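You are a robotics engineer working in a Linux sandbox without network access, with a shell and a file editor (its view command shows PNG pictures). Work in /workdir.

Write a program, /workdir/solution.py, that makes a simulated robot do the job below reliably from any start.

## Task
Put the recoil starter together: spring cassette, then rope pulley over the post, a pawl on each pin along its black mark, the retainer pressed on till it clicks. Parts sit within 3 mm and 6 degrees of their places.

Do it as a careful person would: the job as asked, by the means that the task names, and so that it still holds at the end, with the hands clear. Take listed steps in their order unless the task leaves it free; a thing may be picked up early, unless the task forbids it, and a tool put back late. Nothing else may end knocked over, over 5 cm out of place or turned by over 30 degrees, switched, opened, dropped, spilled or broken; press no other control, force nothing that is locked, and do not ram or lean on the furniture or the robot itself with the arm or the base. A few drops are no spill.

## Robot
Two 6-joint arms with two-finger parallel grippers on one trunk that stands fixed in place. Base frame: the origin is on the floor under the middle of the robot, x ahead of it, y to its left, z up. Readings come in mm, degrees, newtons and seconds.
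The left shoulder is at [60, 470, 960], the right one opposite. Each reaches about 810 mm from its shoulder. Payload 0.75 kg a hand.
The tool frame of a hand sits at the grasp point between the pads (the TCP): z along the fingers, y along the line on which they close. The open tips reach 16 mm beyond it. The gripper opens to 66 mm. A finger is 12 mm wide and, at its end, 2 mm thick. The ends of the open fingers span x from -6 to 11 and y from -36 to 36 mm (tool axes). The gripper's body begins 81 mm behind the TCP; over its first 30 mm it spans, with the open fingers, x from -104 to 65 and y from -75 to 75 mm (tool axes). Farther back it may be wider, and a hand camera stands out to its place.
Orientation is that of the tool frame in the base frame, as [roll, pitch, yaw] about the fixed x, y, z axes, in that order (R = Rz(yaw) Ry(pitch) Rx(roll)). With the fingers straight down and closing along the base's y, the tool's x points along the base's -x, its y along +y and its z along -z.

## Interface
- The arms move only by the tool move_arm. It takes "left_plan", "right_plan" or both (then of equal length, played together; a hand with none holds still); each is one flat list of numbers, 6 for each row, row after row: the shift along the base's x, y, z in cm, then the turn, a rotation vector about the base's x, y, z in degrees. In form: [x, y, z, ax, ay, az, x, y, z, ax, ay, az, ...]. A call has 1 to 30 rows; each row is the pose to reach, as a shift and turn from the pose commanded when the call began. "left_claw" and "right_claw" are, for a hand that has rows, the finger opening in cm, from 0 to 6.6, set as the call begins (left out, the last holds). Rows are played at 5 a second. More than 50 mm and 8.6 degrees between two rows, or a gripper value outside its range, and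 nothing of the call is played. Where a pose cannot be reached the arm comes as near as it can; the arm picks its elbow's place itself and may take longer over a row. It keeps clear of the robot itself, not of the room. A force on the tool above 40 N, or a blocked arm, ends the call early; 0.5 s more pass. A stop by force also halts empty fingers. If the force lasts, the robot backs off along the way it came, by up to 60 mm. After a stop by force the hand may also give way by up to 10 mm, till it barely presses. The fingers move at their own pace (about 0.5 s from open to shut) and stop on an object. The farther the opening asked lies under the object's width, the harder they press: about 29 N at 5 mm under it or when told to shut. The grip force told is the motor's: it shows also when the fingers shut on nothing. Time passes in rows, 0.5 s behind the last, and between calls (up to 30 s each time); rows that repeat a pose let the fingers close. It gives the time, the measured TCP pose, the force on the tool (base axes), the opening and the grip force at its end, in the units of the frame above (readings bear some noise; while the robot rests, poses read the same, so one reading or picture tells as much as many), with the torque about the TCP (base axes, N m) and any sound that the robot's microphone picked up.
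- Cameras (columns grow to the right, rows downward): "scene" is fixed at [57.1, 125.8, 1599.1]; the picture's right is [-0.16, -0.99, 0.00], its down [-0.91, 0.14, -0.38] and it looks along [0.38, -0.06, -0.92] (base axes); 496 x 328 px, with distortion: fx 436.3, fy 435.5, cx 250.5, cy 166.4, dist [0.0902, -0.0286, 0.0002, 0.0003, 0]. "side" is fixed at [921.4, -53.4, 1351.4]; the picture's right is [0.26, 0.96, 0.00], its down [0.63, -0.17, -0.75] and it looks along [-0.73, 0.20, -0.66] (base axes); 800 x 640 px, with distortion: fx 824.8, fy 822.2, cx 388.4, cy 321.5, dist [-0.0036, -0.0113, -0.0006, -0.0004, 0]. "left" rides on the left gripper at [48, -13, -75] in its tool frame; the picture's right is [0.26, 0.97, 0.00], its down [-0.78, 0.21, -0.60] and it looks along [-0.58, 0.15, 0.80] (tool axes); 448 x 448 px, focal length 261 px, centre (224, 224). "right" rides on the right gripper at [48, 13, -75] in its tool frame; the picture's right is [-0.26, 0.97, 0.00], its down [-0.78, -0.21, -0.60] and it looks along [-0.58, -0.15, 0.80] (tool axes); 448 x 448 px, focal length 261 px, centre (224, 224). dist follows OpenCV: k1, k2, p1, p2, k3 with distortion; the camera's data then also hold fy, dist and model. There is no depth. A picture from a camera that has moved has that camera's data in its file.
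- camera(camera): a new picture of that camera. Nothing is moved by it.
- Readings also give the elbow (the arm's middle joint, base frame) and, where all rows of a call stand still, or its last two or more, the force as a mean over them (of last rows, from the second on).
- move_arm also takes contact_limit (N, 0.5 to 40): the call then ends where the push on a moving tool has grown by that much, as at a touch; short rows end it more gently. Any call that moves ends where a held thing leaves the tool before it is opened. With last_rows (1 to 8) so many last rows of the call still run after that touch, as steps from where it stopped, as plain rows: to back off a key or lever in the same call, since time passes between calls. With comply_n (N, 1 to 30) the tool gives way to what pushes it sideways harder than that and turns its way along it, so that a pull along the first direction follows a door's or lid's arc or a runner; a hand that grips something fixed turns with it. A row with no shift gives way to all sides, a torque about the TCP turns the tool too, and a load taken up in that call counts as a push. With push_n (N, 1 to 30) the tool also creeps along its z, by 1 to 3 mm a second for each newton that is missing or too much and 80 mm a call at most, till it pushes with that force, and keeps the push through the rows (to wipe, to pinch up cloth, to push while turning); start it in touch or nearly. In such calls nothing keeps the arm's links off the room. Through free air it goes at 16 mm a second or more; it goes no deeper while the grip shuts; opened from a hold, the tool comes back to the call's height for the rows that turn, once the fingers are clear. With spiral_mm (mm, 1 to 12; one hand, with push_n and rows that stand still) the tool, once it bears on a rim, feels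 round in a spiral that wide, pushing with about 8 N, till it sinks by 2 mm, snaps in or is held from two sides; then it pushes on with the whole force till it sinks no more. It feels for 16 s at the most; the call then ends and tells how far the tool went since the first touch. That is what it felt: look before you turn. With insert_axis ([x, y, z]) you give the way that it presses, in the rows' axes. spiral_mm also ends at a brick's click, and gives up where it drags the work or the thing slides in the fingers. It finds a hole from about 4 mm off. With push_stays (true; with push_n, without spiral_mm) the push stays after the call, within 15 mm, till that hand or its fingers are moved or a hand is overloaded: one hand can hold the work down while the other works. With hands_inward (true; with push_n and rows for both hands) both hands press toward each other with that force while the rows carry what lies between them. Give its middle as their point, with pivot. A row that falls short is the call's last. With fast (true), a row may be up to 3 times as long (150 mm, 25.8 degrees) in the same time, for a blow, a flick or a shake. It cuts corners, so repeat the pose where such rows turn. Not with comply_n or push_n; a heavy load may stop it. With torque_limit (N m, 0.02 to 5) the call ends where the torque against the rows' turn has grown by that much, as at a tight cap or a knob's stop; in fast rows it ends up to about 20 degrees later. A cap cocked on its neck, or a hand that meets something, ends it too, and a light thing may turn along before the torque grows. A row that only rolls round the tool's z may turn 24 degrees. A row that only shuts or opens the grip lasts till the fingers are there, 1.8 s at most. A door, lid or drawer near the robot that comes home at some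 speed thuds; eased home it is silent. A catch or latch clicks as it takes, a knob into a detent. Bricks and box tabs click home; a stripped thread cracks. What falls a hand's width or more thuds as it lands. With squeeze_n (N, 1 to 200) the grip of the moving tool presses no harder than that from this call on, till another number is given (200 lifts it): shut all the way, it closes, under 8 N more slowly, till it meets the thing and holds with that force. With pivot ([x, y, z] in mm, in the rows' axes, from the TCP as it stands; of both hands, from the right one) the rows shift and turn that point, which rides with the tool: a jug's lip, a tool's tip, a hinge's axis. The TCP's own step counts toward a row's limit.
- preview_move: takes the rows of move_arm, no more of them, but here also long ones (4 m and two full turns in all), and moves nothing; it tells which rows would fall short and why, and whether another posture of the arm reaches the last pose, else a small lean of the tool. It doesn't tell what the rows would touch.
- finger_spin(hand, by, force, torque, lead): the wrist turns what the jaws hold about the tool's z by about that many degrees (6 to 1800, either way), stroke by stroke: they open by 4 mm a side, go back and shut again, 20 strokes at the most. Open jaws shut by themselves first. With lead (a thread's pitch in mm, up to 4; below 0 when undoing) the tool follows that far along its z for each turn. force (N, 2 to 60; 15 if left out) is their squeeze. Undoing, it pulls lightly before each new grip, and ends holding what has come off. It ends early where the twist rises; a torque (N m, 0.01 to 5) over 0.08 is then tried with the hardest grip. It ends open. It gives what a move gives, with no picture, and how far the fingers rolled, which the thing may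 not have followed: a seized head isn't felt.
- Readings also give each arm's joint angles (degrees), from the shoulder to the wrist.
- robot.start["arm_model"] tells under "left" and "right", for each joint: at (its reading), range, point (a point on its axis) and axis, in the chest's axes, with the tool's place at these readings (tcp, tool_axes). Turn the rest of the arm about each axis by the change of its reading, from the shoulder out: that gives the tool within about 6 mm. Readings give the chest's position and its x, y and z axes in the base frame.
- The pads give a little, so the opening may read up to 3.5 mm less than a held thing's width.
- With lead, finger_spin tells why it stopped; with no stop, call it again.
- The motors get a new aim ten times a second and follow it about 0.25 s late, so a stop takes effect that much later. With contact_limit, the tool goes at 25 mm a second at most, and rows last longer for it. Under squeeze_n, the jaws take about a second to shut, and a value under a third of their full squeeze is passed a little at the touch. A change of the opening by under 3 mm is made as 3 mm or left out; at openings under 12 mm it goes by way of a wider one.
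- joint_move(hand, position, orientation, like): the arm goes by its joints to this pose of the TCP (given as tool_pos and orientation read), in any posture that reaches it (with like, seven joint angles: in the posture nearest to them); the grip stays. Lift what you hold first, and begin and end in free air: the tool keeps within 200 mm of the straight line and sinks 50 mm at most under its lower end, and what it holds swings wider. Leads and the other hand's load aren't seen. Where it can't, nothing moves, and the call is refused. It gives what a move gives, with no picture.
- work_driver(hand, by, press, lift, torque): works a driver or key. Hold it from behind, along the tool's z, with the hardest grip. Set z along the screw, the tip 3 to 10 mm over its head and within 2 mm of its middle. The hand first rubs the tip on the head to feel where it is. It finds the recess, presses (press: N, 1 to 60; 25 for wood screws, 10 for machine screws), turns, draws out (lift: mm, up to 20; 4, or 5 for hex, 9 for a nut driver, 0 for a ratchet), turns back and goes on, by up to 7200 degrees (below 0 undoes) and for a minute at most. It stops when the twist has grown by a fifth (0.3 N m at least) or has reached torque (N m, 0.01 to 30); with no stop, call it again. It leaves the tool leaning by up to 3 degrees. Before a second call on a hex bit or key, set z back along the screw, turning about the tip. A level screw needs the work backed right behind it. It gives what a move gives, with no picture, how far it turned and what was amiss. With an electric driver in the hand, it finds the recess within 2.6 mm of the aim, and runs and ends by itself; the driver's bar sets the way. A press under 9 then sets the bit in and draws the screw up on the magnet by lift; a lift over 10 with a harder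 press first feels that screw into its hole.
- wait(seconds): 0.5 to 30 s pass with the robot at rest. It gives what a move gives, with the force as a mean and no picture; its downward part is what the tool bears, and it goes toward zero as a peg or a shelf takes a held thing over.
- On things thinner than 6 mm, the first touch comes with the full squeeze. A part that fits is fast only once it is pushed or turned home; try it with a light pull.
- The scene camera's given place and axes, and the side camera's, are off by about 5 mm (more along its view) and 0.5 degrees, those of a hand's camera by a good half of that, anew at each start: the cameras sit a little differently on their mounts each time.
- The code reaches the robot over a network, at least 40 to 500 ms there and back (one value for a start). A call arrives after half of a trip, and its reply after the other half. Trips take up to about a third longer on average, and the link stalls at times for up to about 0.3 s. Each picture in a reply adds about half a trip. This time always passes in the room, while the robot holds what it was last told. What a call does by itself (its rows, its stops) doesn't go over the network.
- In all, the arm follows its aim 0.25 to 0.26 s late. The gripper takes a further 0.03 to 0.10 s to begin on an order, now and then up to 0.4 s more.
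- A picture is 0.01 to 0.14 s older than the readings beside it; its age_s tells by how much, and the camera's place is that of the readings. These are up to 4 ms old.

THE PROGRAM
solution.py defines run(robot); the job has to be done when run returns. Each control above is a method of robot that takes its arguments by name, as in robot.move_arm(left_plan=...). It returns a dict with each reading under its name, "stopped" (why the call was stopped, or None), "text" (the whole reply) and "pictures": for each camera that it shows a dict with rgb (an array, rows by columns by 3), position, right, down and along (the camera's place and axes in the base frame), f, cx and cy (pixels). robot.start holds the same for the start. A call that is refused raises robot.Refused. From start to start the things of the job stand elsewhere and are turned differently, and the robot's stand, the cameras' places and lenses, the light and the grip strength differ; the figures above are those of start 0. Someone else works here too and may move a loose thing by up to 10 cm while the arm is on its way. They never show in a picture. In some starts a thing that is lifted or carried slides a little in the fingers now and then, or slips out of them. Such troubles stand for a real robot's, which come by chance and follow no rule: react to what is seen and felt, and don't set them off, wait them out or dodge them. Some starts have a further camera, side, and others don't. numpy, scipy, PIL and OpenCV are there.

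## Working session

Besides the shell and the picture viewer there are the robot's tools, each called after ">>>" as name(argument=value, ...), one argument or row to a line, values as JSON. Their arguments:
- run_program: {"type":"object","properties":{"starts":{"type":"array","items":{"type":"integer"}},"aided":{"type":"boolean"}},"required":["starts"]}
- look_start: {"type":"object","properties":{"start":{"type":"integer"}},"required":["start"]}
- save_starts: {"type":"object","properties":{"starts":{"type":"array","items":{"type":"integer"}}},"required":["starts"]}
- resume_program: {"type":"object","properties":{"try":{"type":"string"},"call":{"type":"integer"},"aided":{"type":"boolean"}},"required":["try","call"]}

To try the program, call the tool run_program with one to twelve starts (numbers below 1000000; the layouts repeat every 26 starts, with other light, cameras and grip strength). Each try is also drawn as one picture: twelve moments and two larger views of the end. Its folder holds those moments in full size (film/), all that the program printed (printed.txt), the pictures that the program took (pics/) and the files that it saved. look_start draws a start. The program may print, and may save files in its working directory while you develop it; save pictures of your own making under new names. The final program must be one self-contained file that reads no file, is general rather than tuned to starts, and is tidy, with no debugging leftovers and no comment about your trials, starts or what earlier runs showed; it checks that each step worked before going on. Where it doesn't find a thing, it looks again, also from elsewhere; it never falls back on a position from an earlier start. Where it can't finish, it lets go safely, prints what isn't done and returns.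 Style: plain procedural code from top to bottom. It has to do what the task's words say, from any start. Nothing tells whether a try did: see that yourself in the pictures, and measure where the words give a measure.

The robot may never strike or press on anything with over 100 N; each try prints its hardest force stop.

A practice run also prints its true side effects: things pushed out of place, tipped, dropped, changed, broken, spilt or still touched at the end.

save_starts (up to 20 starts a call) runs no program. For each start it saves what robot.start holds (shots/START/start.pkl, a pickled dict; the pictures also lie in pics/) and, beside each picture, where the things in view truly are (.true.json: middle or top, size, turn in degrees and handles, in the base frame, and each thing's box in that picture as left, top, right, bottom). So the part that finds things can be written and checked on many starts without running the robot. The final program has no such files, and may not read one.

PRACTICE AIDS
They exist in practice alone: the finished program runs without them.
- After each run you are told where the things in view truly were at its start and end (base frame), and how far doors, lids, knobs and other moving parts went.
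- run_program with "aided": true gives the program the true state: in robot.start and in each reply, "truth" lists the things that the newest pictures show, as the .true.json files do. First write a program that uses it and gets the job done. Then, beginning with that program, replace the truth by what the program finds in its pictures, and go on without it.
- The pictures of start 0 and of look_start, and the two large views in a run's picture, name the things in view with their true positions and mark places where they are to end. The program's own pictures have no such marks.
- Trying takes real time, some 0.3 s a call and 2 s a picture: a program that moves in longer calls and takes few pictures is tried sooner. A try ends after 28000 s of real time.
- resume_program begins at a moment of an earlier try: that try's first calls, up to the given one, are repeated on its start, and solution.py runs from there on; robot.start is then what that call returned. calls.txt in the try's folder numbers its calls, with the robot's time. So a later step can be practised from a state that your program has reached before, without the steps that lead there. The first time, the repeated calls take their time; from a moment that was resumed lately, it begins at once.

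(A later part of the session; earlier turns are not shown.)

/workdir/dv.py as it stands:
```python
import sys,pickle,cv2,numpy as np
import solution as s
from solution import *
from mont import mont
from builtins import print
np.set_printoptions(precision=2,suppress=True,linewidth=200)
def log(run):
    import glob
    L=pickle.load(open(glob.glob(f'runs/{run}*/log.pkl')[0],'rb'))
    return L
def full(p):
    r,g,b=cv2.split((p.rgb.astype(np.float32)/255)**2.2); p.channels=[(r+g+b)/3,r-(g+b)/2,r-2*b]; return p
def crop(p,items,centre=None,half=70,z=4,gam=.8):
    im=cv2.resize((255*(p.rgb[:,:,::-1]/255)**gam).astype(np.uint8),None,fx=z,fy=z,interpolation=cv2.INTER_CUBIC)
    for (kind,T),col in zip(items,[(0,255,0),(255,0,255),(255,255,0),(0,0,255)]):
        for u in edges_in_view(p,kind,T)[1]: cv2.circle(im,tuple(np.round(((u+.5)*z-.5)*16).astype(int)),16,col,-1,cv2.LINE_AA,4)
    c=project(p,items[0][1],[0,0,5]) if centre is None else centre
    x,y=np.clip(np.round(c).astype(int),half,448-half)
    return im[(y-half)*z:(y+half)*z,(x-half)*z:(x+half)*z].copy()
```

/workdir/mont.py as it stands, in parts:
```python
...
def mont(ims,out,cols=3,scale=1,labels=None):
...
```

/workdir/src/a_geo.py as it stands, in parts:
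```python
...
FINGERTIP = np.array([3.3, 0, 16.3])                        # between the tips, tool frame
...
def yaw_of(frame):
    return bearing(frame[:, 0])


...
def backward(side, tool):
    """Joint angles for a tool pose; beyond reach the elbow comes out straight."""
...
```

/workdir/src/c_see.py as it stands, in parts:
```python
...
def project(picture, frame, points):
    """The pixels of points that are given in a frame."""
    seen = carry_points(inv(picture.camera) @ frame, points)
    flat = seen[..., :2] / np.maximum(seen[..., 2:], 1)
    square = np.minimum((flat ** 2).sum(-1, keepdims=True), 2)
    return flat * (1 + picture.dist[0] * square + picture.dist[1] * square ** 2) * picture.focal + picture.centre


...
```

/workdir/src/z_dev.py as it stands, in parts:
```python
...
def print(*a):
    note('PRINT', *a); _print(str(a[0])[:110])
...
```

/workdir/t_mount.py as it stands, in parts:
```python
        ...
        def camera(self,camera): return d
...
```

```bash
cd /workdir && grep -vE '^(mount| survey| clutter|    z|view|  \[)' runs/015_start9/notes.txt | tail -70 | cut -c1-200
```

```text
  pulley q 0.87 [-0.07 -0.03  0.02  0.    0.   -0.34]
  by pawl 1.0 0.99
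  lined [-0.13  0.29  0.25  0.09 -0.16  0.16]
  LOWERED pawl -1.15
  held 1.0 [-0.07 -0.32  0.46  0.03 -0.26 -0.16] loose 1.0 [-0.05 -0.26  0.6  -0.04 -0.56 -0.05]
  housing q 0.73 [ 0.36 -0.08  0.07  0.07  0.04  0.02]
  pulley q 0.83 [ 0.65 -0.19 -0.04  0.    0.   -0.66]
  by pawl 1.0 -0.44
  yaw error -0.54
  housing q 0.83 [-0.07  0.3  -0.28 -0.02 -0.05  0.  ]
  pulley q 0.96 [-0.06  0.    0.02  0.    0.    0.04]
  by pawl 1.0 0.1
  CHECK pawl 0.99 [ 0.3  -1.32 -1.37 -0.4  -0.09  0.38]
  sight retainer [332. 354.] 0.78 [338.17 353.43 698.01] -0.0
PLAN retainer 0.35 left tilt 0 w 20.5 seat [0. 0.] [-22.82  27.95 130.05   2.1   23.11   6.51]
  over 0.89 [-0.65 -0.13 -0.17  0.19  0.62 -0.  ] -0.89
  over 0.78 [-0.58  0.16  1.69  0.35 -0.21  0.  ] 0.8
  grip at [ 0.12  0.16 -0.49 -0.06  0.16  0.24]
  width 20.8
  held 0.68 [ 0.15 -0.27  0.04 -0.08 -0.83  0.  ] loose 0.71 [ 0.21 -0.23  0.    0.18 -1.21 -0.  ]
  held 0.73 [-0.11 -0.07  0.76  0.48 -0.39  0.  ] loose 0.71 [-0.13 -0.05  0.82  0.63 -0.41  0.  ]
  housing q 0.89 [ 0.02  0.07  0.16  0.02 -0.21  0.01]
  pulley q 0.83 [ 0.06 -0.16 -0.23  0.    0.   -0.  ]
  held 0.78 [-0.1  -0.11  0.72  0.26 -0.32  0.  ] loose 0.49 [-5.28  0.84 -0.72  0.82 -0.27 -0.  ]
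  housing q 0.89 [ 0.37 -0.37 -0.01  0.02 -0.2  -0.01]
  pulley q 1.0 [-0.09  0.22  0.09  0.    0.   -0.  ]
  lined [-0.35 -1.29 -1.59  0.02 -0.11 -0.  ]
  held 0.8 [-0.07 -0.12  0.72  0.2  -0.45  0.  ] loose 0.82 [-0.09 -0.1   0.79  0.29 -0.48  0.01]
  housing q 0.89 [ 0.03  0.22  0.22  0.07 -0.13 -0.04]
  pulley q 0.95 [ 0.01 -0.04  0.06  0.    0.   -0.  ]
  lined [ 0.29  0.14 -0.01  0.23 -0.31 -0.  ]
  LOWERED retainer 1.53
  push 18 [ 1.18 -1.23  0.41 -0.48 -0.13  0.06] heard: snap
  housing q 0.84 [ 2.95  1.64 -0.36 -0.01 -0.1   0.34]
  pulley q 0.83 [-0.32 -0.28  0.21  0.    0.    0.26]
  CHECK retainer 0.48 [-3.92  0.17  0.55  0.26 -0.63  0.  ]
PRINT retainer: the retainer does not lie at its place
PLAN retainer 0.35 left tilt 0 w 20.5 seat [0. 0.] [-38.96  51.22  65.28   2.1   64.62   6.97]
  over 0.33 [ 0.55  1.39 -0.16  0.04  0.16 -0.  ] -0.16
PRINT retainer: the retainer is not where it was
  sight retainer [477.13 133.25] 0.51 [472.64 135.21 698.79] -0.0
  sight retainer [477.13 133.25] 0.44 [482.97 142.2  698.43] 0.0
  sight retainer [644. 140.] 0.37 [655.83 127.6  698.64] -0.0
  sight retainer [644. 140.] 0.46 [636.06 141.11 698.84] 0.0
  sight retainer [644. 140.] 0.5 [639.69 134.79 698.84] 0.0
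  sight retainer [760. 106.] 0.4 [747.41  94.99 698.7 ] -0.0
  sight retainer [760. 106.] 0.39 [745.23 117.46 698.64] 0.0
  sight retainer [760. 106.] 0.36 [747.12  95.44 698.65] -0.0
  sight retainer [768. 212.] 0.33 [756.34 200.9  698.74] 0.0
  sight retainer [768. 212.] 0.43 [765.63 202.24 698.83] -0.0
  sight retainer [768. 212.] 0.37 [779.85 198.03 698.85] 0.0
PRINT retainer: the retainer is not to be found
  sight retainer [772. 164.] 0.39 [779.46 166.63 698.62] -0.0
  sight retainer [792. 210.] 0.38 [799.81 212.99 698.8 ] 0.0
  sight retainer [792. 210.] 0.46 [780.3  220.17 698.67] 0.0
  sight retainer [792. 210.] 0.5 [781.76 197.95 698.67] 0.0
  sight retainer [756. 146.] 0.36 [759.49 135.06 698.83] 0.0
  sight retainer [756. 146.] 0.53 [747.73 155.82 698.87] -0.0
  sight retainer [756. 146.] 0.39 [749.09 143.52 698.78] 0.0
PRINT retainer: the retainer is not to be found
  sight retainer [762. 108.] 0.4 [748.6   94.85 698.78] 0.0
  sight retainer [762. 108.] 0.53 [747.38 110.49 698.67] -0.0
  sight retainer [762. 108.] 0.41 [766.76 117.82 698.63] -0.0
PRINT retainer: the retainer is not to be found
  sight retainer [792. 170.] 0.42 [781.11 183.28 698.73] 0.0
  sight retainer [792. 170.] 0.44 [802.12 161.9  698.62] 0.0
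  sight retainer [792. 170.] 0.43 [797.65 183.29 698.65] 0.0
PRINT retainer: the retainer is not to be found
PRINT Not done: retainer
real 1814.18 cpu 72.61
```

```bash
cd /workdir && grep -vE '^(mount| survey| clutter|    z|view)' runs/015_start3/notes.txt | cut -c1-200 | awk '/PLAN pawl/{f=1} f' | head -170
```

```text
PLAN pawl 2.33 left tilt -15 w 25.6 seat [17.  0.] [-48.65  62.05  56.19  -5.07  74.99 -18.99]
  [23 over_pawl t=283.7]
  over 1.0 [ 0.2   1.24 -0.27  0.02  0.02  0.04] -0.32
  [24 over_pawl t=289.2]
  over 1.0 [ 0.79  0.69 -0.21  0.04  0.06  0.02] -0.53
  grip at [-1.88  1.74 -1.78  0.42  0.27 -0.28]
  width 25.8
  [25 held_pawl t=301.8]
  held 0.92 [ 0.09 -1.31  0.71  0.03 -0.06 -0.24] loose 1.0 [-0.22 -1.04  2.22 -0.72  1.34 -0.56]
  [26 aim_pawl t=309.0]
  held 0.5 [ 0.08 -1.34  0.29  0.1   0.12  4.51] loose 0.6 [  0.06  -1.32   0.09   1.12   0.8  -25.75]
  housing q 0.57 [ 1.57 11.57  0.92  0.03  0.2  -0.55]
PRINT pawl: the housing is not where it was
PRINT pawl: the left arm was stopped: stopped in row 4 (left hand): the held thing left the tool; the commanded pose is now the measured one
  housing q 0.91 [ 3.12 -2.7  -1.47 -0.21  0.2   0.68]
  [27 see_pawl t=361.6]
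  sight pawl [330.  58.] 0.87 [329.75  62.23 698.64] -83.51
PLAN pawl 1.63 right tilt 10 w 25.6 seat [-17.   0.] [ 65.57  64.93  48.83 -13.1   62.5   65.67]
  [28 over_pawl t=385.1]
  over 1.0 [-9.99 -0.89  0.17 -0.37  0.01  0.27] -1.1
  [29 over_pawl t=392.5]
  over 0.99 [-0.05  0.3  -0.1  -0.54  0.05  0.09] -1.19
  grip at [ 0.03  1.05 -0.58  0.17 -0.14  0.06]
  width 25.8
  [30 held_pawl t=406.6]
  held 0.98 [-0.25 -0.55  0.11 -0.39 -0.01  0.37] loose 0.98 [-0.29 -0.66  0.22 -0.62  0.26  0.6 ]
  [31 aim_pawl t=412.2]
  held 1.0 [-0.23 -0.37 -0.19 -0.36 -0.03  0.22] loose 1.0 [-0.23 -0.35 -0.26 -0.53 -0.03  0.24]
  housing q 0.96 [-0.59 -1.01 -0.56 -0.21  0.1  -0.13]
  pulley q 0.86 [-0.3  -0.07 -0.05  0.    0.    0.1 ]
  [32 aim_pawl t=429.8]
  held 0.98 [-0.22 -0.37 -0.17 -0.31 -0.02  0.25] loose 0.98 [-0.23 -0.36 -0.23 -0.49  0.04  0.3 ]
  housing q 0.94 [ 0.59  1.34 -0.24 -0.07  0.04  0.01]
  pulley q 0.8 [-0.04 -0.04 -0.01  0.    0.    0.01]
  lined [-0.13 -1.59  0.19  0.    0.3  -0.03]
  [33 aim_pawl t=440.7]
  held 1.0 [-0.2  -0.29 -0.29 -0.27 -0.12  0.17] loose 1.0 [-0.15 -0.16 -0.48 -0.37 -0.38 -0.  ]
  housing q 0.94 [-0.31 -0.14  0.1  -0.12  0.1  -0.01]
  pulley q 0.79 [ 0.01 -0.07 -0.1   0.    0.    0.01]
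  lined [-0.    0.26  1.17 -0.06  0.24  0.04]
  LOWERED pawl -1.08
  [34 aim_pawl t=452.5]
PRINT pawl: the pawl has slipped out of the fingers
  [35 see_pawl t=496.5]
  sight pawl [332.62  76.53] 0.39 [337.38  64.78 698.82] 165.26
  [36 see_pawl t=501.9]
  sight pawl [400. 134.] 1.0 [408.27 128.87 698.99] 112.86
PLAN pawl 2.56 left tilt -15 w 25.6 seat [17.  0.] [-37.89  52.12  77.32 -13.67  58.46 -47.87]
  [37 over_pawl t=507.5]
  over 1.0 [-2.14  2.05 -0.03  0.   -0.03 -0.28] 0.08
  [38 over_pawl t=511.8]
  over 1.0 [ 0.27 -0.83  0.56 -0.04 -0.08 -0.09] 0.63
  grip at [-3.63  1.79 -1.49  0.45  0.78 -0.46]
  width 25.8
  [39 held_pawl t=526.3]
  held 0.78 [ 0.15 -0.01  0.19 -0.09  0.02  0.34] loose 0.84 [-0.2   0.39  1.67 -0.24  1.86 -0.14]
  [40 aim_pawl t=531.1]
  held 0.53 [ 0.18  0.06  0.19  0.02 -0.02 -1.58] loose 0.51 [  0.26  -1.07  -2.96  -1.46  -0.1  -22.46]
  housing q 0.5 [ 6.05  9.81 -0.01  0.08  0.07  0.29]
PRINT pawl: the housing is not where it was
PRINT pawl: the left arm was stopped: stopped in row 22 (left hand): the held thing left the tool; the commanded pose is now the measured one
  housing q 0.84 [ 3.36 -3.7  -2.14 -0.09  0.15  1.33]
  [41 see_pawl t=593.9]
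  sight pawl [ 424. -230.] 0.41 [ 436.37 -225.46  699.96] 58.63
  sight pawl [ 454. -214.] 0.33 [ 443.78 -212.02  699.92] 167.8
  [42 see_pawl t=598.8]
  sight pawl [ 438. -234.] 0.45 [ 435.2  -220.71  699.88] 116.45
  sight pawl [ 454. -214.] 0.36 [ 452.46 -227.13  699.89] -128.33
  [43 see_pawl t=620.8]
  sight pawl [ 634. -138.] 0.28 [ 628.59 -128.78  699.93] -105.31
  [44 see_pawl t=624.5]
  sight pawl [ 634. -138.] 0.31 [ 647.93 -130.35  699.94] -6.49
  [45 see_pawl t=629.3]
  sight pawl [ 634. -138.] 0.4 [ 646.31 -139.1   699.96] 32.22
  [46 see_pawl t=709.8]
  sight pawl [316. 258.] 1.0 [314.14 261.79 699.15] -57.18
PLAN pawl 6.13 left tilt 15 w 25.6 seat [17.  0.] [ -48.66   31.04  126.17   37.9    24.56 -110.62]
  [47 over_pawl t=717.5]
  over 0.99 [-1.28 -0.91  0.68 -0.21 -0.12 -0.62] 0.95
  [48 over_pawl t=726.0]
  over 1.0 [-0.83  0.24  0.93 -0.18 -0.12  0.02] 1.88
  grip at [-0.5   0.07 -0.56 -0.    0.17  0.24]
  width 25.8
  [49 held_pawl t=738.4]
  held 1.0 [-0.04 -0.11  0.77 -0.33 -0.33  0.04] loose 1.0 [ 0.13 -0.43  1.08 -0.51 -0.86 -0.5 ]
  [50 aim_pawl t=747.9]
  held 0.97 [-0.14 -0.15  0.62 -0.16 -0.02  0.07] loose 0.97 [-0.06 -0.56  1.   -0.42  0.21  0.25]
  housing q 0.67 [ 2.17 10.27  0.1  -0.1  -0.29 -0.37]
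  pulley q 0.85 [ -0.92   1.07  -0.11   0.     0.   -15.8 ]
  [51 aim_pawl t=780.3]
  held 0.98 [-0.09 -0.24  0.72 -0.13 -0.17 -0.05] loose 0.98 [ 0.01 -0.55  1.03 -0.23 -0.24 -0.11]
  housing q 0.85 [ 0.99  0.27 -0.43 -0.32  0.08 -0.31]
  pulley q 0.8 [ 0.84 -0.05  0.17  0.    0.    0.6 ]
  lined [ 0.14 -0.14  3.04  1.35  0.5  -0.24]
  LOWERED pawl 10.81
  [52 aim_pawl t=785.1]
  held 0.88 [-0.09 -0.19  0.6  -0.15 -0.15  0.1 ] loose 0.88 [ 0.07 -0.62  1.02 -0.34 -0.42 -0.06]
  housing q 0.89 [ 0.43 -0.98 -1.42 -0.24  0.04  0.08]
  pulley q 0.77 [-0.09 -0.1   0.05  0.    0.   -0.17]
  [53 aim_pawl t=799.0]
  held 0.97 [-0.07 -0.21  0.66 -0.21 -0.2   0.04] loose 0.97 [ 0.02 -0.47  0.91 -0.32 -0.42 -0.16]
  housing q 0.84 [-0.7   0.75  1.79 -0.21  0.12 -0.08]
  pulley q 0.76 [0.64 0.24 0.09 0.   0.   7.12]
  lined [-1.11  1.12  2.43  0.98  0.96  6.67]
  [54 aim_pawl t=809.4]
  held 0.98 [-0.07 -0.24  0.7  -0.36 -0.2  -0.15] loose 1.0 [ 0.01 -0.52  0.96 -0.53 -0.35 -0.26]
  housing q 0.83 [ 0.1  -0.51  0.57 -0.23  0.17  0.2 ]
  pulley q 0.79 [ 0.38 -0.2   0.04  0.    0.    1.67]
  lined [-0.29  0.96  0.92 -0.46 -0.03  1.79]
  [55 aim_pawl t=824.7]
PRINT pawl: the pawl has slipped out of the fingers
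PRINT Not done: pawl, pawl, retainer
real 1247.6 cpu 34.62
```

View /workdir/runs/015_start3/film.png

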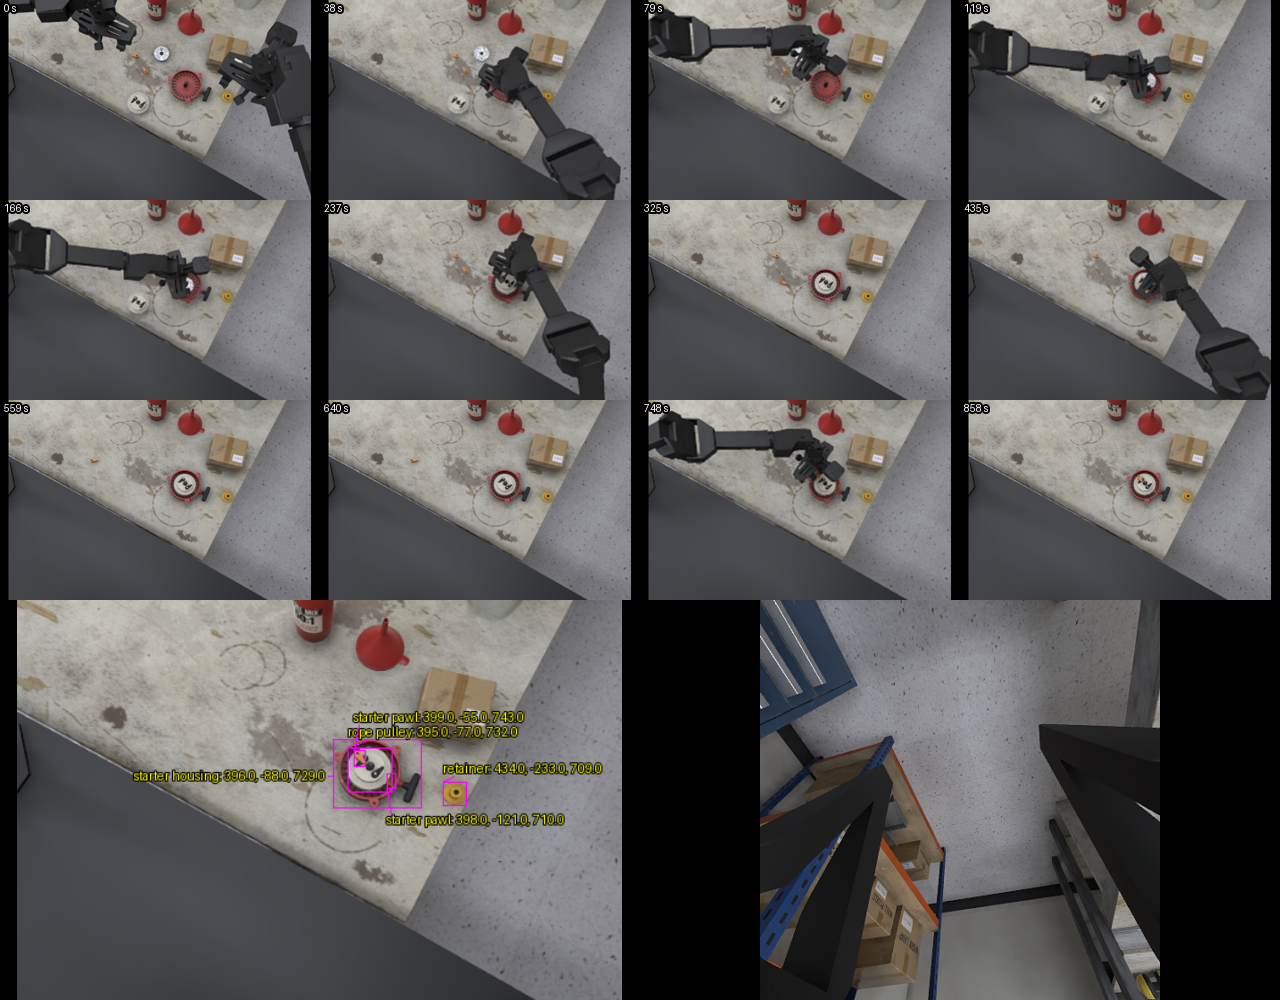

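```bash
cd /workdir && cat mont.py; cat > v1.py <<'E'
from dv import *
L=log(sys.argv[1]); idx=[int(a) for a in sys.argv[2].split(',')]
half=int(sys.argv[3]) if len(sys.argv)>3 else 70; z=int(sys.argv[4]) if len(sys.argv)>4 else 3
ims=[]
for i in idx:
    name,side,p,tool,op,prior=L[i]; p=full(p)
    kind=name.split('_')[-1]
    c=project(p,tool,FINGERTIP)
    im=crop(p,[(kind,tool@prior)] if prior is not None else [],centre=c,half=half,z=z)
    cv2.putText(im,f'{i} {name} {op}',(5,15),0,.5,(0,255,255),1); ims.append(im)
mont(ims,4 if half*z<=210 else 3)
E
python v1.py 015_start3 25,26,33,34,39,40,54,55 60 3; grep -n -iE "left the tool|slid|thud|heard" runs/015_start3/calls.txt | cut -c1-250 | head -20; sed -n 150,153p runs/015_start3/calls.txt | cut -c1-300
```

```text
import sys,cv2,numpy as np
def mont(ims,out,cols=3,scale=1,labels=None):
    ims=[cv2.resize(i,None,fx=scale,fy=scale,interpolation=cv2.INTER_CUBIC) if scale!=1 else i.copy() for i in ims]
    h=max(i.shape[0] for i in ims); w=max(i.shape[1] for i in ims)
    rows=(len(ims)+cols-1)//cols
    M=np.zeros((h*rows,w*cols,3),np.uint8)
    for k,i in enumerate(ims):
        if labels: cv2.putText(i,str(labels[k]),(4,16),0,0.5,(0,255,0),1)
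        M[k//cols*h:k//cols*h+i.shape[0],k%cols*w:k%cols*w+i.shape[1]]=i
    cv2.imwrite(out,M)
if __name__=='__main__':
    out,cols,scale=sys.argv[1],int(sys.argv[2]),float(sys.argv[3])
    mont([cv2.imread(f) for f in sys.argv[4:]],out,cols,scale,[f.split('/')[-1] for f in sys.argv[4:]])
150 289.5 s camera
151 291.7 s move_arm
152 292.7 s move_arm
153 294.1 s move_armTraceback (most recent call last):
  File "/workdir/v1.py", line 11, in <module>
    mont(ims,4 if half*z<=210 else 3)
    ~~~~^^^^^^^^^^^^^^^^^^^^^^^^^^^^^
  File "/workdir/mont.py", line 10, in mont
    cv2.imwrite(out,M)
    ~~~~~~~~~~~^^^^^^^
cv2.error: OpenCV(4.12.0) :-1: error: (-5:Bad argument) in function 'imwrite'
> Overload resolution failed:
>  - Expected 'filename' to be a str or path-like object
>  - Expected 'filename' to be a str or path-like object
```

View /workdir/pics/m.png

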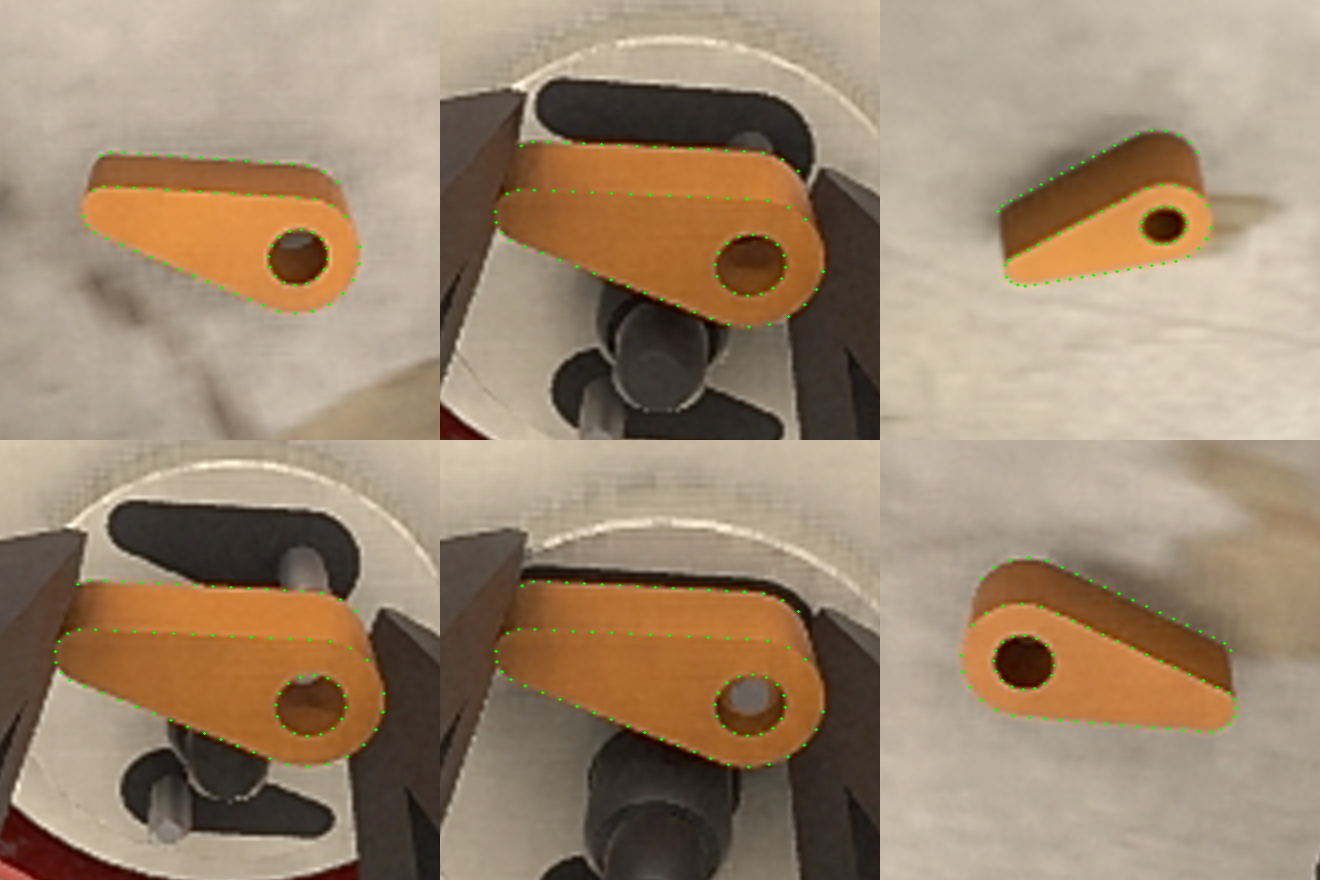

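```bash
cd /workdir && sed -i "s|^mont(ims,.*|mont(ims,'pics/m.png',4 if half*z<=180 else 3)|" v1.py && python v1.py 015_start3 25,26,33,34,39,40,54,55 60 3; grep -A14 -E '^\s+\[33 ' runs/015_start3/notes.txt | cut -c1-200;  grep -A12 -E '^\s+\[54 ' runs/015_start3/notes.txt | cut -c1-200
```

```text
  [33 aim_pawl t=440.7]
  held 1.0 [-0.2  -0.29 -0.29 -0.27 -0.12  0.17] loose 1.0 [-0.15 -0.16 -0.48 -0.37 -0.38 -0.  ]
  housing q 0.94 [-0.31 -0.14  0.1  -0.12  0.1  -0.01]
  pulley q 0.79 [ 0.01 -0.07 -0.1   0.    0.    0.01]
  lined [-0.    0.26  1.17 -0.06  0.24  0.04]
    z 8.33 [0.03 0.13 8.92] [-4.3, -4.7, 3.4]
    z 5.33 [1.26 1.3  6.72] [0.1, 1.4, 3.0]
    z 2.33 [-0.14 -0.12  3.81] [-4.2, -3.0, 2.9]
    z -0.67 [1.18 0.8  1.31] [-4.2, -5.0, 3.6]
    z -3.67 [ 1.55  0.97 -0.35] [1.0, 1.2, 3.0]
    z -6.67 [ 1.88  1.24 -0.87] [-0.1, -0.2, 7.3]
    z -9.67 [ 2.13  1.44 -1.08] [-2.9, -4.2, 12.4]
  LOWERED pawl -1.08
  [34 aim_pawl t=452.5]
PRINT pawl: the pawl has slipped out of the fingers
  [54 aim_pawl t=809.4]
  held 0.98 [-0.07 -0.24  0.7  -0.36 -0.2  -0.15] loose 1.0 [ 0.01 -0.52  0.96 -0.53 -0.35 -0.26]
  housing q 0.83 [ 0.1  -0.51  0.57 -0.23  0.17  0.2 ]
  pulley q 0.79 [ 0.38 -0.2   0.04  0.    0.    1.67]
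  lined [-0.29  0.96  0.92 -0.46 -0.03  1.79]
  [55 aim_pawl t=824.7]
PRINT pawl: the pawl has slipped out of the fingers
    z 13.94 [-12.18  44.3   18.23] [-2.0, 3.3, 3.9]
PRINT Not done: pawl, pawl, retainer
real 1247.6 cpu 34.62
```

View /workdir/pics/m.png

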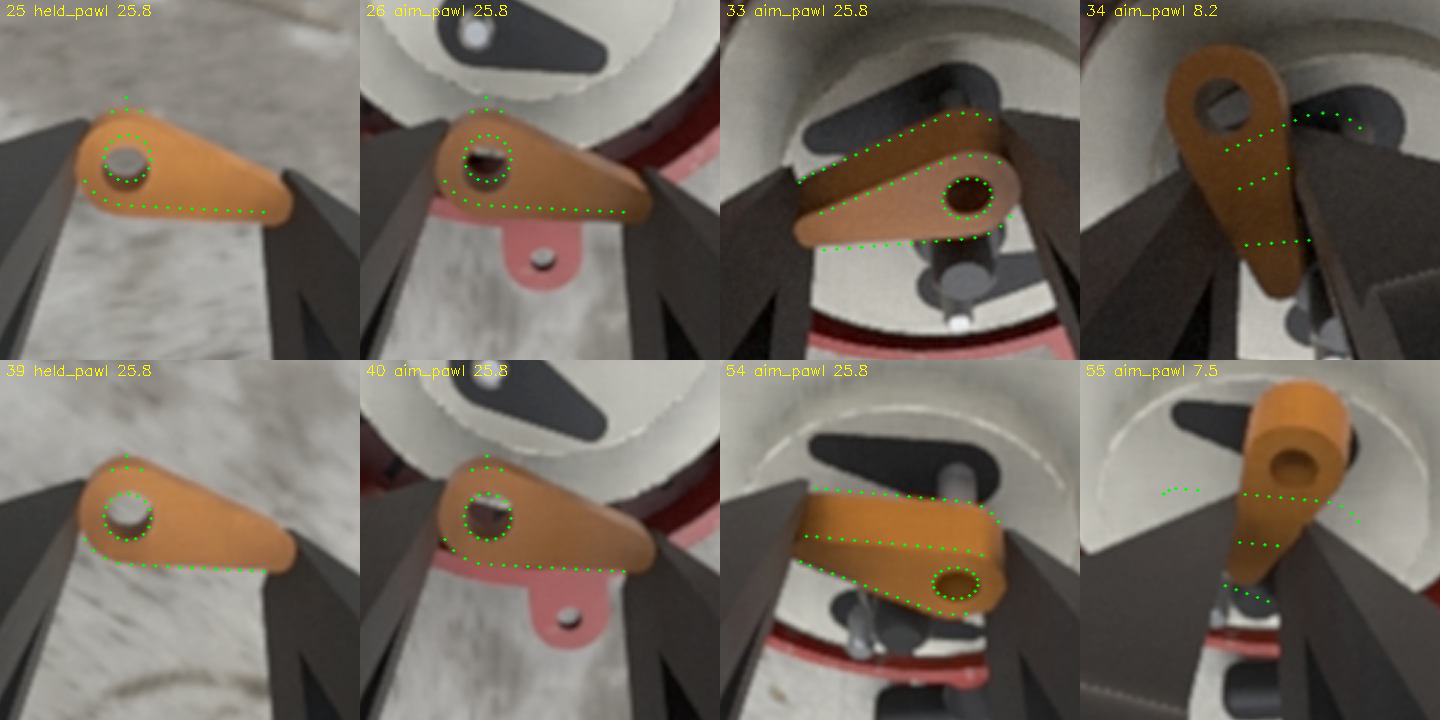

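```bash
cd /workdir && cat > v2.py <<'E'
from dv import *
L=log(sys.argv[1])
for i in [int(a) for a in sys.argv[2].split(',')]:
    name,side,p,tool,op,prior=L[i]
    print(i,name,side,'tool',tool[:3,3],'joints',backward(side,tool),'held',(tool@prior)[:3,3] if prior is not None else None, yaw_of(tool@prior) if prior is not None else None)
E
python v2.py 015_start3 23,24,25,26,31,32,33,34,39,40,50,51,52,53,54,55; grep -E '^(view|mount)' runs/015_start3/notes.txt; python mont.py pics/m.png 3 1 $(ls runs/015_start3/pics/* | grep -v json | head -0) 2>/dev/null; ls runs/015_start3/pics | wc -l; ls runs/015_start3/film
```

```text
23 over_pawl left tool [384.26  74.14 776.76] joints [-48.62  54.51  58.05  -5.37  80.41 -24.74] held None None
24 over_pawl left tool [380.65  71.77 738.47] joints [-48.85  58.91  57.24  -6.07  77.34 -23.57] held None None
25 held_pawl left tool [382.53  71.25 783.28] joints [-48.58  54.26  57.31  -6.39  81.55 -23.81] held [370.56  67.92 763.73] 66.64014087326309
26 aim_pawl left tool [394.97 -44.44 782.4 ] joints [ -54.08   61.59   42.48   -9.53   67.5  -128.21] held [400.73 -54.94 762.57] 166.93588988471026
31 aim_pawl right tool [398.07 -87.22 790.27] joints [ 46.06  38.97  85.31   8.59  48.13 -35.69] held [390.01 -85.55 770.93] -13.37809339991761
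32 aim_pawl right tool [397.4  -86.79 769.43] joints [ 46.79  40.72  86.76   6.85  43.64 -34.62] held [390.01 -85.25 749.83] -13.148365351728417
33 aim_pawl right tool [397.59 -88.68 768.55] joints [ 46.56  40.68  87.06   7.15  43.51 -35.09] held [390.13 -87.13 748.97] -13.128401721970823
34 aim_pawl right tool [399.79 -86.78 756.29] joints [ 46.51  42.25  86.96   7.5   41.31 -35.63] held [392.51 -85.04 736.65] -13.078221836981202
39 held_pawl left tool [416.84 135.07 780.14] joints [-38.09  45.06  76.29 -13.78  66.1  -54.4 ] held [410.72 124.05 760.85] 112.31876445905431
40 aim_pawl left tool [396.42 -42.71 783.89] joints [ -53.55   61.     43.49  -10.68   66.94 -127.01] held [401.87 -53.78 764.42] 166.5188775705627
50 aim_pawl left tool [393.47 -47.05 771.9 ] joints [-52.74  61.38  45.82 -15.48  63.27  55.73] held [400.29 -49.99 751.85] 167.43915301672774
51 aim_pawl left tool [393.87 -63.41 765.62] joints [-53.52  71.01  27.42 -14.7   73.89  67.77] held [400.54 -68.12 745.86] 152.26614430494016
52 aim_pawl left tool [400.27 -75.75 774.89] joints [-53.53  70.7   26.84 -15.61  70.92  68.44] held [407.58 -81.64 755.68] 152.63590930130474
53 aim_pawl left tool [393.76 -63.1  766.77] joints [-53.65  70.6   27.95 -14.24  73.7   67.66] held [400.56 -67.74 747.04] 152.2163113903125
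54 aim_pawl left tool [392.44 -63.46 769.07] joints [-54.08  70.02  28.55 -13.2   73.57  59.88] held [399.37 -66.81 749.13] 159.14099923217316
55 aim_pawl left tool [392.49 -64.28 773.64] joints [-54.1   68.24  31.35 -13.41  71.66  58.36] held [399.53 -67.61 753.73] 161.05678178935722
mount 0.94 [ 2.54  0.96 -1.36 -0.27  0.19  0.13]
view 1 [-0.   -0.02 -0.02  3.82 -0.83 -0.8 ] [394.49 -75.6  699.04] -176.1 misfit 0.08
mount 1.0 [ 2.55  0.95 -1.41 -0.28  0.17  0.12]
view 2 [-0.   -0.06 -0.09  3.24 -0.85 -2.32] [394.22 -74.66 699.42] -174.27 misfit 0.52
mount 1.0 [ 2.55  0.95 -1.42 -0.28  0.18  0.12]
view 3 [ 0.   -0.06 -0.1   3.35 -0.94 -2.32] [394.2  -73.95 699.08] -174.34 misfit 0.71
mount 1.0 [ 2.55  0.95 -1.42 -0.28  0.18  0.12]
view 4 [-0.   -0.14 -0.13  3.36 -0.83 -2.32] [394.13 -73.93 699.91] -174.32 misfit 0.82
mount 0.99 [-3.78 -0.29  0.04 -0.04 -0.53  0.04]
view 1 [ 0.    0.01  0.01 -0.71  0.4   0.13] [388.19 -87.3  694.03] -179.21 misfit 0.02
mount 0.99 [-3.78 -0.29  0.02 -0.04 -0.55  0.06]
view 2 [ 0.   -0.05 -0.08 -1.49  0.41 -3.75] [392.14 -85.06 695.17] -175.32 misfit 0.46
mount 0.99 [-3.79 -0.28  0.02 -0.03 -0.55  0.07]
view 3 [ 0.   -0.09 -0.2  -1.55  0.77 -4.1 ] [391.88 -84.8  697.2 ] -174.91 misfit 1.73
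mount 0.99 [-3.78 -0.28  0.02 -0.03 -0.54  0.07]
view 4 [-0.   -0.15 -0.41 -1.53  1.01 -4.16] [392.17 -84.87 698.88] -174.9 misfit 1.63
176
00_0s.png
01_38s.png
02_79s.png
03_119s.png
04_166s.png
05_237s.png
06_325s.png
07_435s.png
08_559s.png
09_640s.png
10_748s.png
11_858s.png
```

```bash
cd /workdir && cat > v3.py <<'E'
from dv import *
L=log(sys.argv[1]); ims=[]
for i in [int(a) for a in sys.argv[2].split(',')]:
    name,side,p,tool,op,prior=L[i]
    im=(255*(p.rgb[:,:,::-1]/255)**.8).astype(np.uint8).copy()
    cv2.putText(im,f'{i} {name} {op}',(5,15),0,.5,(0,255,255),1); ims.append(im)
mont(ims,'pics/m.png',3)
E
python v3.py 015_start3 26,40,34,50,52,55
```

```text
(no output)
```

View /workdir/pics/m.png

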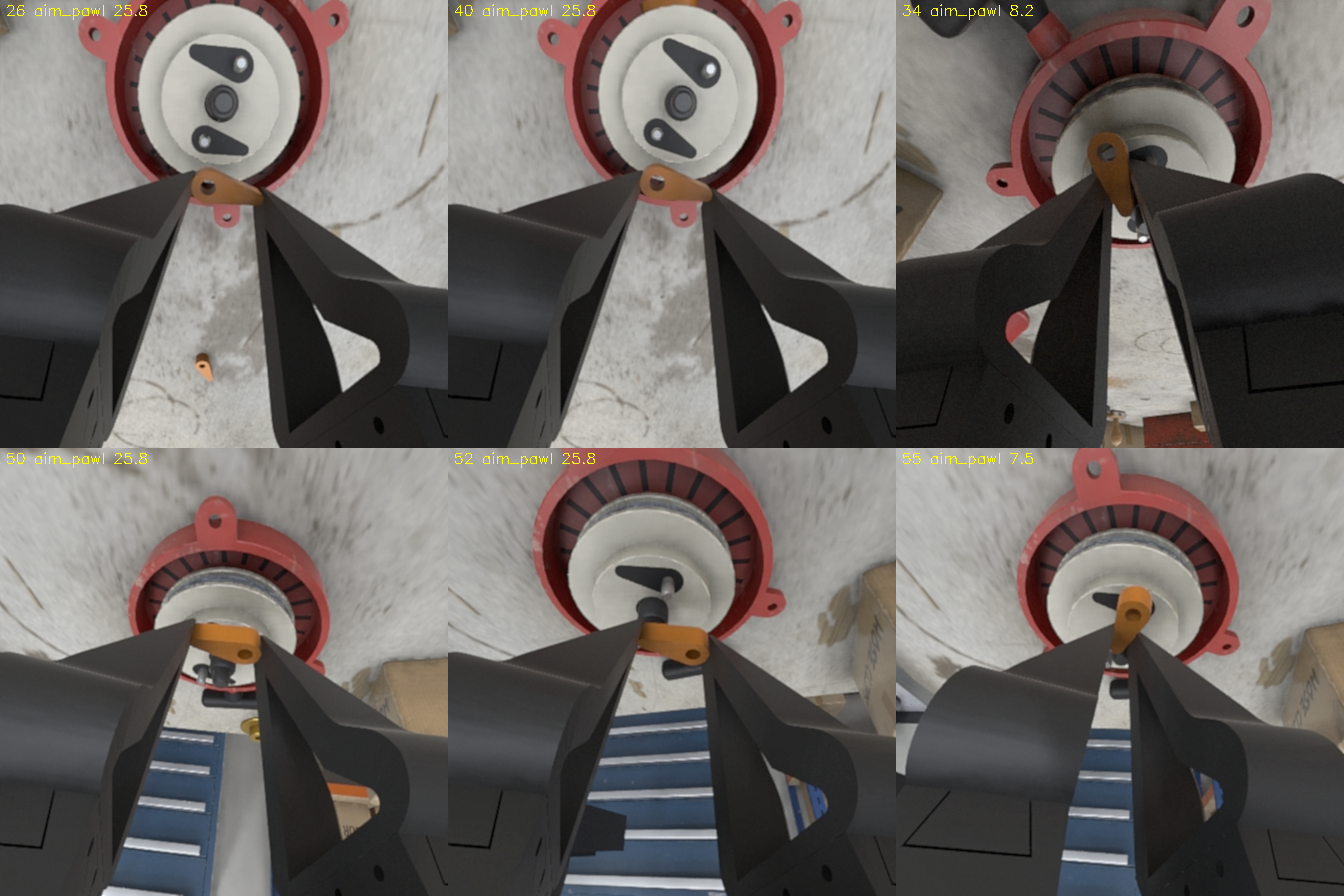

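```bash
cd /workdir && awk '$2>436 && $2<456' runs/015_start3/calls.txt; cat > solution.py <<'E'
import numpy as np, cv2
def run(robot):
    print(robot.start.get('text','')[:1500])
    for k in range(14):
        r=robot.move_arm(right_plan=[0,0,-0.05,0,0,0,0,0,-0.11,0,0,0])
        print(k, r['right_tool_pos'], r['right_force'], r['right_gripper_width'], r['right_gripper_force'], r['stopped'], list(r['pictures']))
        p=robot.camera(camera='right')['pictures']['right']
        cv2.imwrite(f'z{k:02d}.png', p['rgb'][:,:,::-1])
E
```

```text
224 436.6 s move_arm
225 437.6 s move_arm
226 438.6 s move_arm
227 439.6 s move_arm
228 440.7 s move_arm
229 441.0 s camera
230 442.8 s move_arm
231 444.2 s move_arm
232 445.6 s move_arm
233 447.1 s move_arm
234 448.5 s move_arm
235 449.9 s move_arm
236 451.3 s move_arm
237 452.5 s move_arm
238 452.8 s camera
239 454.5 s move_arm
```

```bash
cd /workdir && cat > solution.py <<'E'
import numpy as np, cv2
def run(robot):
    print(robot.start.get('text','')[:1200])
    r=robot.start
    for k in range(8):
        print(k, r['right_tool_pos'], r['right_force'], r['right_gripper_width'], r['right_gripper_force'], r.get('stopped'))
        p=robot.camera(camera='right')['pictures']['right']
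        cv2.imwrite(f'z{k:02d}.png', p['rgb'][:,:,::-1])
        r=robot.move_arm(right_plan=[0,0,-0.07,0,0,0,0,0,-0.15,0,0,0])
E
```

```text
(no output)
```

>>> resume_program(
  try="015_start3",
  call=231,
)

```text
start 3: the program ran to its end; ended at 458 s after 16 calls; force stops 0; side effects: rs pulley is still touched; rs pawl1 is still touched; picture: runs/016_start3/film.png
truly, at the start (base frame, mm): starter housing middle [398.0, -92.0, 729.0], turned -175.0 degrees; spring cassette middle [462.0, 54.0, 707.0], turned -126.0 degrees; rope pulley middle [258.0, 35.0, 718.0], turned -117.0 degrees; starter pawl middle [407.0, 137.0, 706.0], turned 22.0 degrees; starter pawl middle [377.0, 78.0, 706.0], turned -24.0 degrees; retainer middle [434.0, -233.0, 709.0], turned 90.0 degrees; fuel bottle cap middle [600.0, 150.0, 886.0], turned -90.0 degrees; fuel bottle middle [600.0, 150.0, 797.0], turned -90.0 degrees; hose clips carton middle [565.0, -155.0, 737.0], turned -76.0 degrees; funnel middle [620.0, 10.0, 752.0], turned -90.0 degrees
truly, at the end (base frame, mm): starter housing middle [400.0, -90.0, 729.0], turned -175.0 degrees; spring cassette middle [399.0, -80.0, 711.0], turned -133.0 degrees; rope pulley middle [398.0, -79.0, 732.0], turned -120.0 degrees; starter pawl middle [407.0, 137.0, 706.0], turned 22.0 degrees; starter pawl middle [399.0, -103.0, 750.0], turned 170.0 degrees; retainer middle [434.0, -233.0, 709.0], turned 90.0 degrees; hose clips carton middle [565.0, -155.0, 737.0], turned -76.0 degrees; funnel middle [620.0, 10.0, 752.0], turned -90.0 degrees; fuel bottle middle [600.0, 150.0, 797.0], turned -90.0 degrees; fuel bottle cap middle [600.0, 150.0, 886.0], turned -90.0 degrees; spark plugs carton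 middle [565.0, 725.0, 729.0], turned -99.0 degrees; measuring jug middle [830.0, -120.0, 774.0], turned 10.0 degrees; parts scale tare button middle [794.0, 105.0, 721.0], slid to -0.0 (shut 0.0, open 2.0)
truly, parts that move: parts scale tare button slides from 0 (shut) to 2 (open) mm: -0 at the start, -0 to -0 on the way, -0 at the end
time: 444.2
left_tool_pos: [386.1, 589.0, 1079.3]
left_orientation: [179.0, -0.1, 176.1]
left_force: [-0.7, 0.0, -0.2]
left_ft_torque: [0.02, -0.01, 0.02]
left_gripper_width: 66.0
left_gripper_force: 0.2
left_joint angles: [-19.5, -2.5, 0.0, 89.2, -1.0, 93.0, -23.5]
left_elbow: [104.1, 486.0, 1262.0]
right_tool_pos: [401.0, -96.1, 761.2]
right_orientation: [-178.2, 8.5, -103.2]
right_force: [1.1, 1.5, 2.7]
right_ft_torque: [-0.1, 0.05, -0.03]
right_gripper_width: 8.2
right_gripper_force: 32.9
right_joint angles: [46.6, 41.3, 0.0, 87.3, 3.8, 43.3, -32.8]
right_elbow: [226.9, -294.0, 1146.0]
right joints allow a turn about the tool's z of: [200.0, -140.0]
chest position: [0.0, 0.1, 959.9]
chest axes: [[1.0, 0.0, 0.0], [0.0, 1.0, 0.0], [0.0, 0.0, 1.0]]
0 [401.0, -96.1, 761.2] [1.1, 1.5, 2.7] 8.2 32.9 None
1 [400.1, -97.1, 759.6] [-1.0, -1.4, 2.3] 8.2 33.0 None
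2 [400.2, -97.3, 758.1] [-1.5, -0.3, 2.9] 8.2 33.2 None
3 [400.2, -97.3, 756.7] [-2.0, -1.1, 3.1] 8.2 32.8 None
4 [400.3, -97.5, 755.6] [-0.6, -1.1, 3.4] 8.2 33.2 None
5 [400.9, -96.8, 754.3] [0.4, -0.3, 4.4] 8.2 33.0 None
6 [400.9, -97.4, 753.5] [-0.9, -1.1, 4.9] 8.2 32.5 None
7 [401.0, -97.4, 753.4] [-2.4, -3.2, 7.5] 8.2 33.1 None
```

```bash
cd /workdir && cat > solution.py <<'E'
import numpy as np, cv2
def run(robot):
    r=robot.move_arm(right_plan=[0,0,0,0,0,0])
    for k in range(10):
        print(k, r['right_tool_pos'], r['right_force'], r['right_gripper_width'], r['right_gripper_force'], r.get('stopped'))
        p=robot.camera(camera='right')['pictures']['right']
        cv2.imwrite(f'z{k:02d}.png', p['rgb'][:,:,::-1])
        r=robot.move_arm(right_plan=[0,0,-0.04,0,0,0,0,0,-0.08,0,0,0])
E
```

```text
(no output)
```

>>> resume_program(
  try="015_start3",
  call=230,
)

```text
start 3: the program ran to its end; ended at 461 s after 21 calls; force stops 0; side effects: rs pawl1 is still touched; rs pulley is still touched; picture: runs/017_start3/film.png
truly, at the start (base frame, mm): starter housing middle [398.0, -92.0, 729.0], turned -175.0 degrees; spring cassette middle [462.0, 54.0, 707.0], turned -126.0 degrees; rope pulley middle [258.0, 35.0, 718.0], turned -117.0 degrees; starter pawl middle [407.0, 137.0, 706.0], turned 22.0 degrees; starter pawl middle [377.0, 78.0, 706.0], turned -24.0 degrees; retainer middle [434.0, -233.0, 709.0], turned 90.0 degrees; fuel bottle cap middle [600.0, 150.0, 886.0], turned -90.0 degrees; fuel bottle middle [600.0, 150.0, 797.0], turned -90.0 degrees; hose clips carton middle [565.0, -155.0, 737.0], turned -76.0 degrees; funnel middle [620.0, 10.0, 752.0], turned -90.0 degrees
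truly, at the end (base frame, mm): starter housing middle [400.0, -90.0, 729.0], turned -175.0 degrees; spring cassette middle [399.0, -80.0, 711.0], turned -132.0 degrees; rope pulley middle [398.0, -79.0, 732.0], turned -118.0 degrees; starter pawl middle [407.0, 137.0, 706.0], turned 22.0 degrees; starter pawl middle [398.0, -103.0, 753.0], turned 170.0 degrees; retainer middle [434.0, -233.0, 709.0], turned 90.0 degrees; hose clips carton middle [565.0, -155.0, 737.0], turned -76.0 degrees; funnel middle [620.0, 10.0, 752.0], turned -90.0 degrees; fuel bottle middle [600.0, 150.0, 797.0], turned -90.0 degrees; fuel bottle cap middle [600.0, 150.0, 886.0], turned -90.0 degrees; spark plugs carton middle [565.0, 725.0, 729.0], turned -99.0 degrees; measuring jug middle [830.0, -120.0, 774.0], turned 10.0 degrees; parts scale tare button middle [794.0, 105.0, 721.0], slid to -0.0 (shut 0.0, open 2.0)
truly, parts that move: parts scale tare button slides from 0 (shut) to 2 (open) mm: -0 at the start, -0 to -0 on the way, -0 at the end
0 [400.1, -97.0, 763.1] [-3.7, -3.8, 1.9] 8.2 33.1 None
1 [400.2, -96.9, 763.1] [-3.1, -3.3, 1.7] 8.2 33.0 None
2 [400.2, -96.7, 762.5] [-2.9, -3.1, 2.3] 8.2 33.3 None
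3 [400.1, -97.2, 761.5] [-3.2, -4.3, 3.1] 8.2 32.9 None
4 [400.4, -96.9, 761.2] [-4.0, -2.9, 3.3] 8.2 33.3 None
5 [400.6, -96.7, 760.5] [-2.8, -2.3, 2.3] 8.2 33.0 None
6 [400.8, -96.4, 759.5] [-1.0, -2.0, 2.2] 8.2 33.0 None
7 [400.8, -96.4, 759.3] [-1.6, -1.5, 2.9] 8.2 32.9 None
8 [400.9, -96.8, 758.1] [-2.5, -2.4, 3.3] 8.2 32.4 None
9 [400.9, -96.5, 757.1] [-2.5, -3.2, 2.1] 8.2 32.8 None
```

```bash
cd /workdir; cat > v4.py <<'E'
import sys,glob,cv2,numpy as np
from mont import mont
fs=sorted(glob.glob(f'runs/{sys.argv[1]}*/z*.png')); x,y,h=map(int,sys.argv[2:5])
ims=[cv2.resize((255*(cv2.imread(f)[y-h:y+h,x-h:x+h]/255)**.7).astype(np.uint8),None,fx=340/2/h,fy=340/2/h,interpolation=cv2.INTER_CUBIC) for f in fs[:12]]
mont(ims,'pics/m.png',4,labels=[f[-7:-4] for f in fs])
E
python v4.py 017 225 185 60
```

```text
(no output)
```

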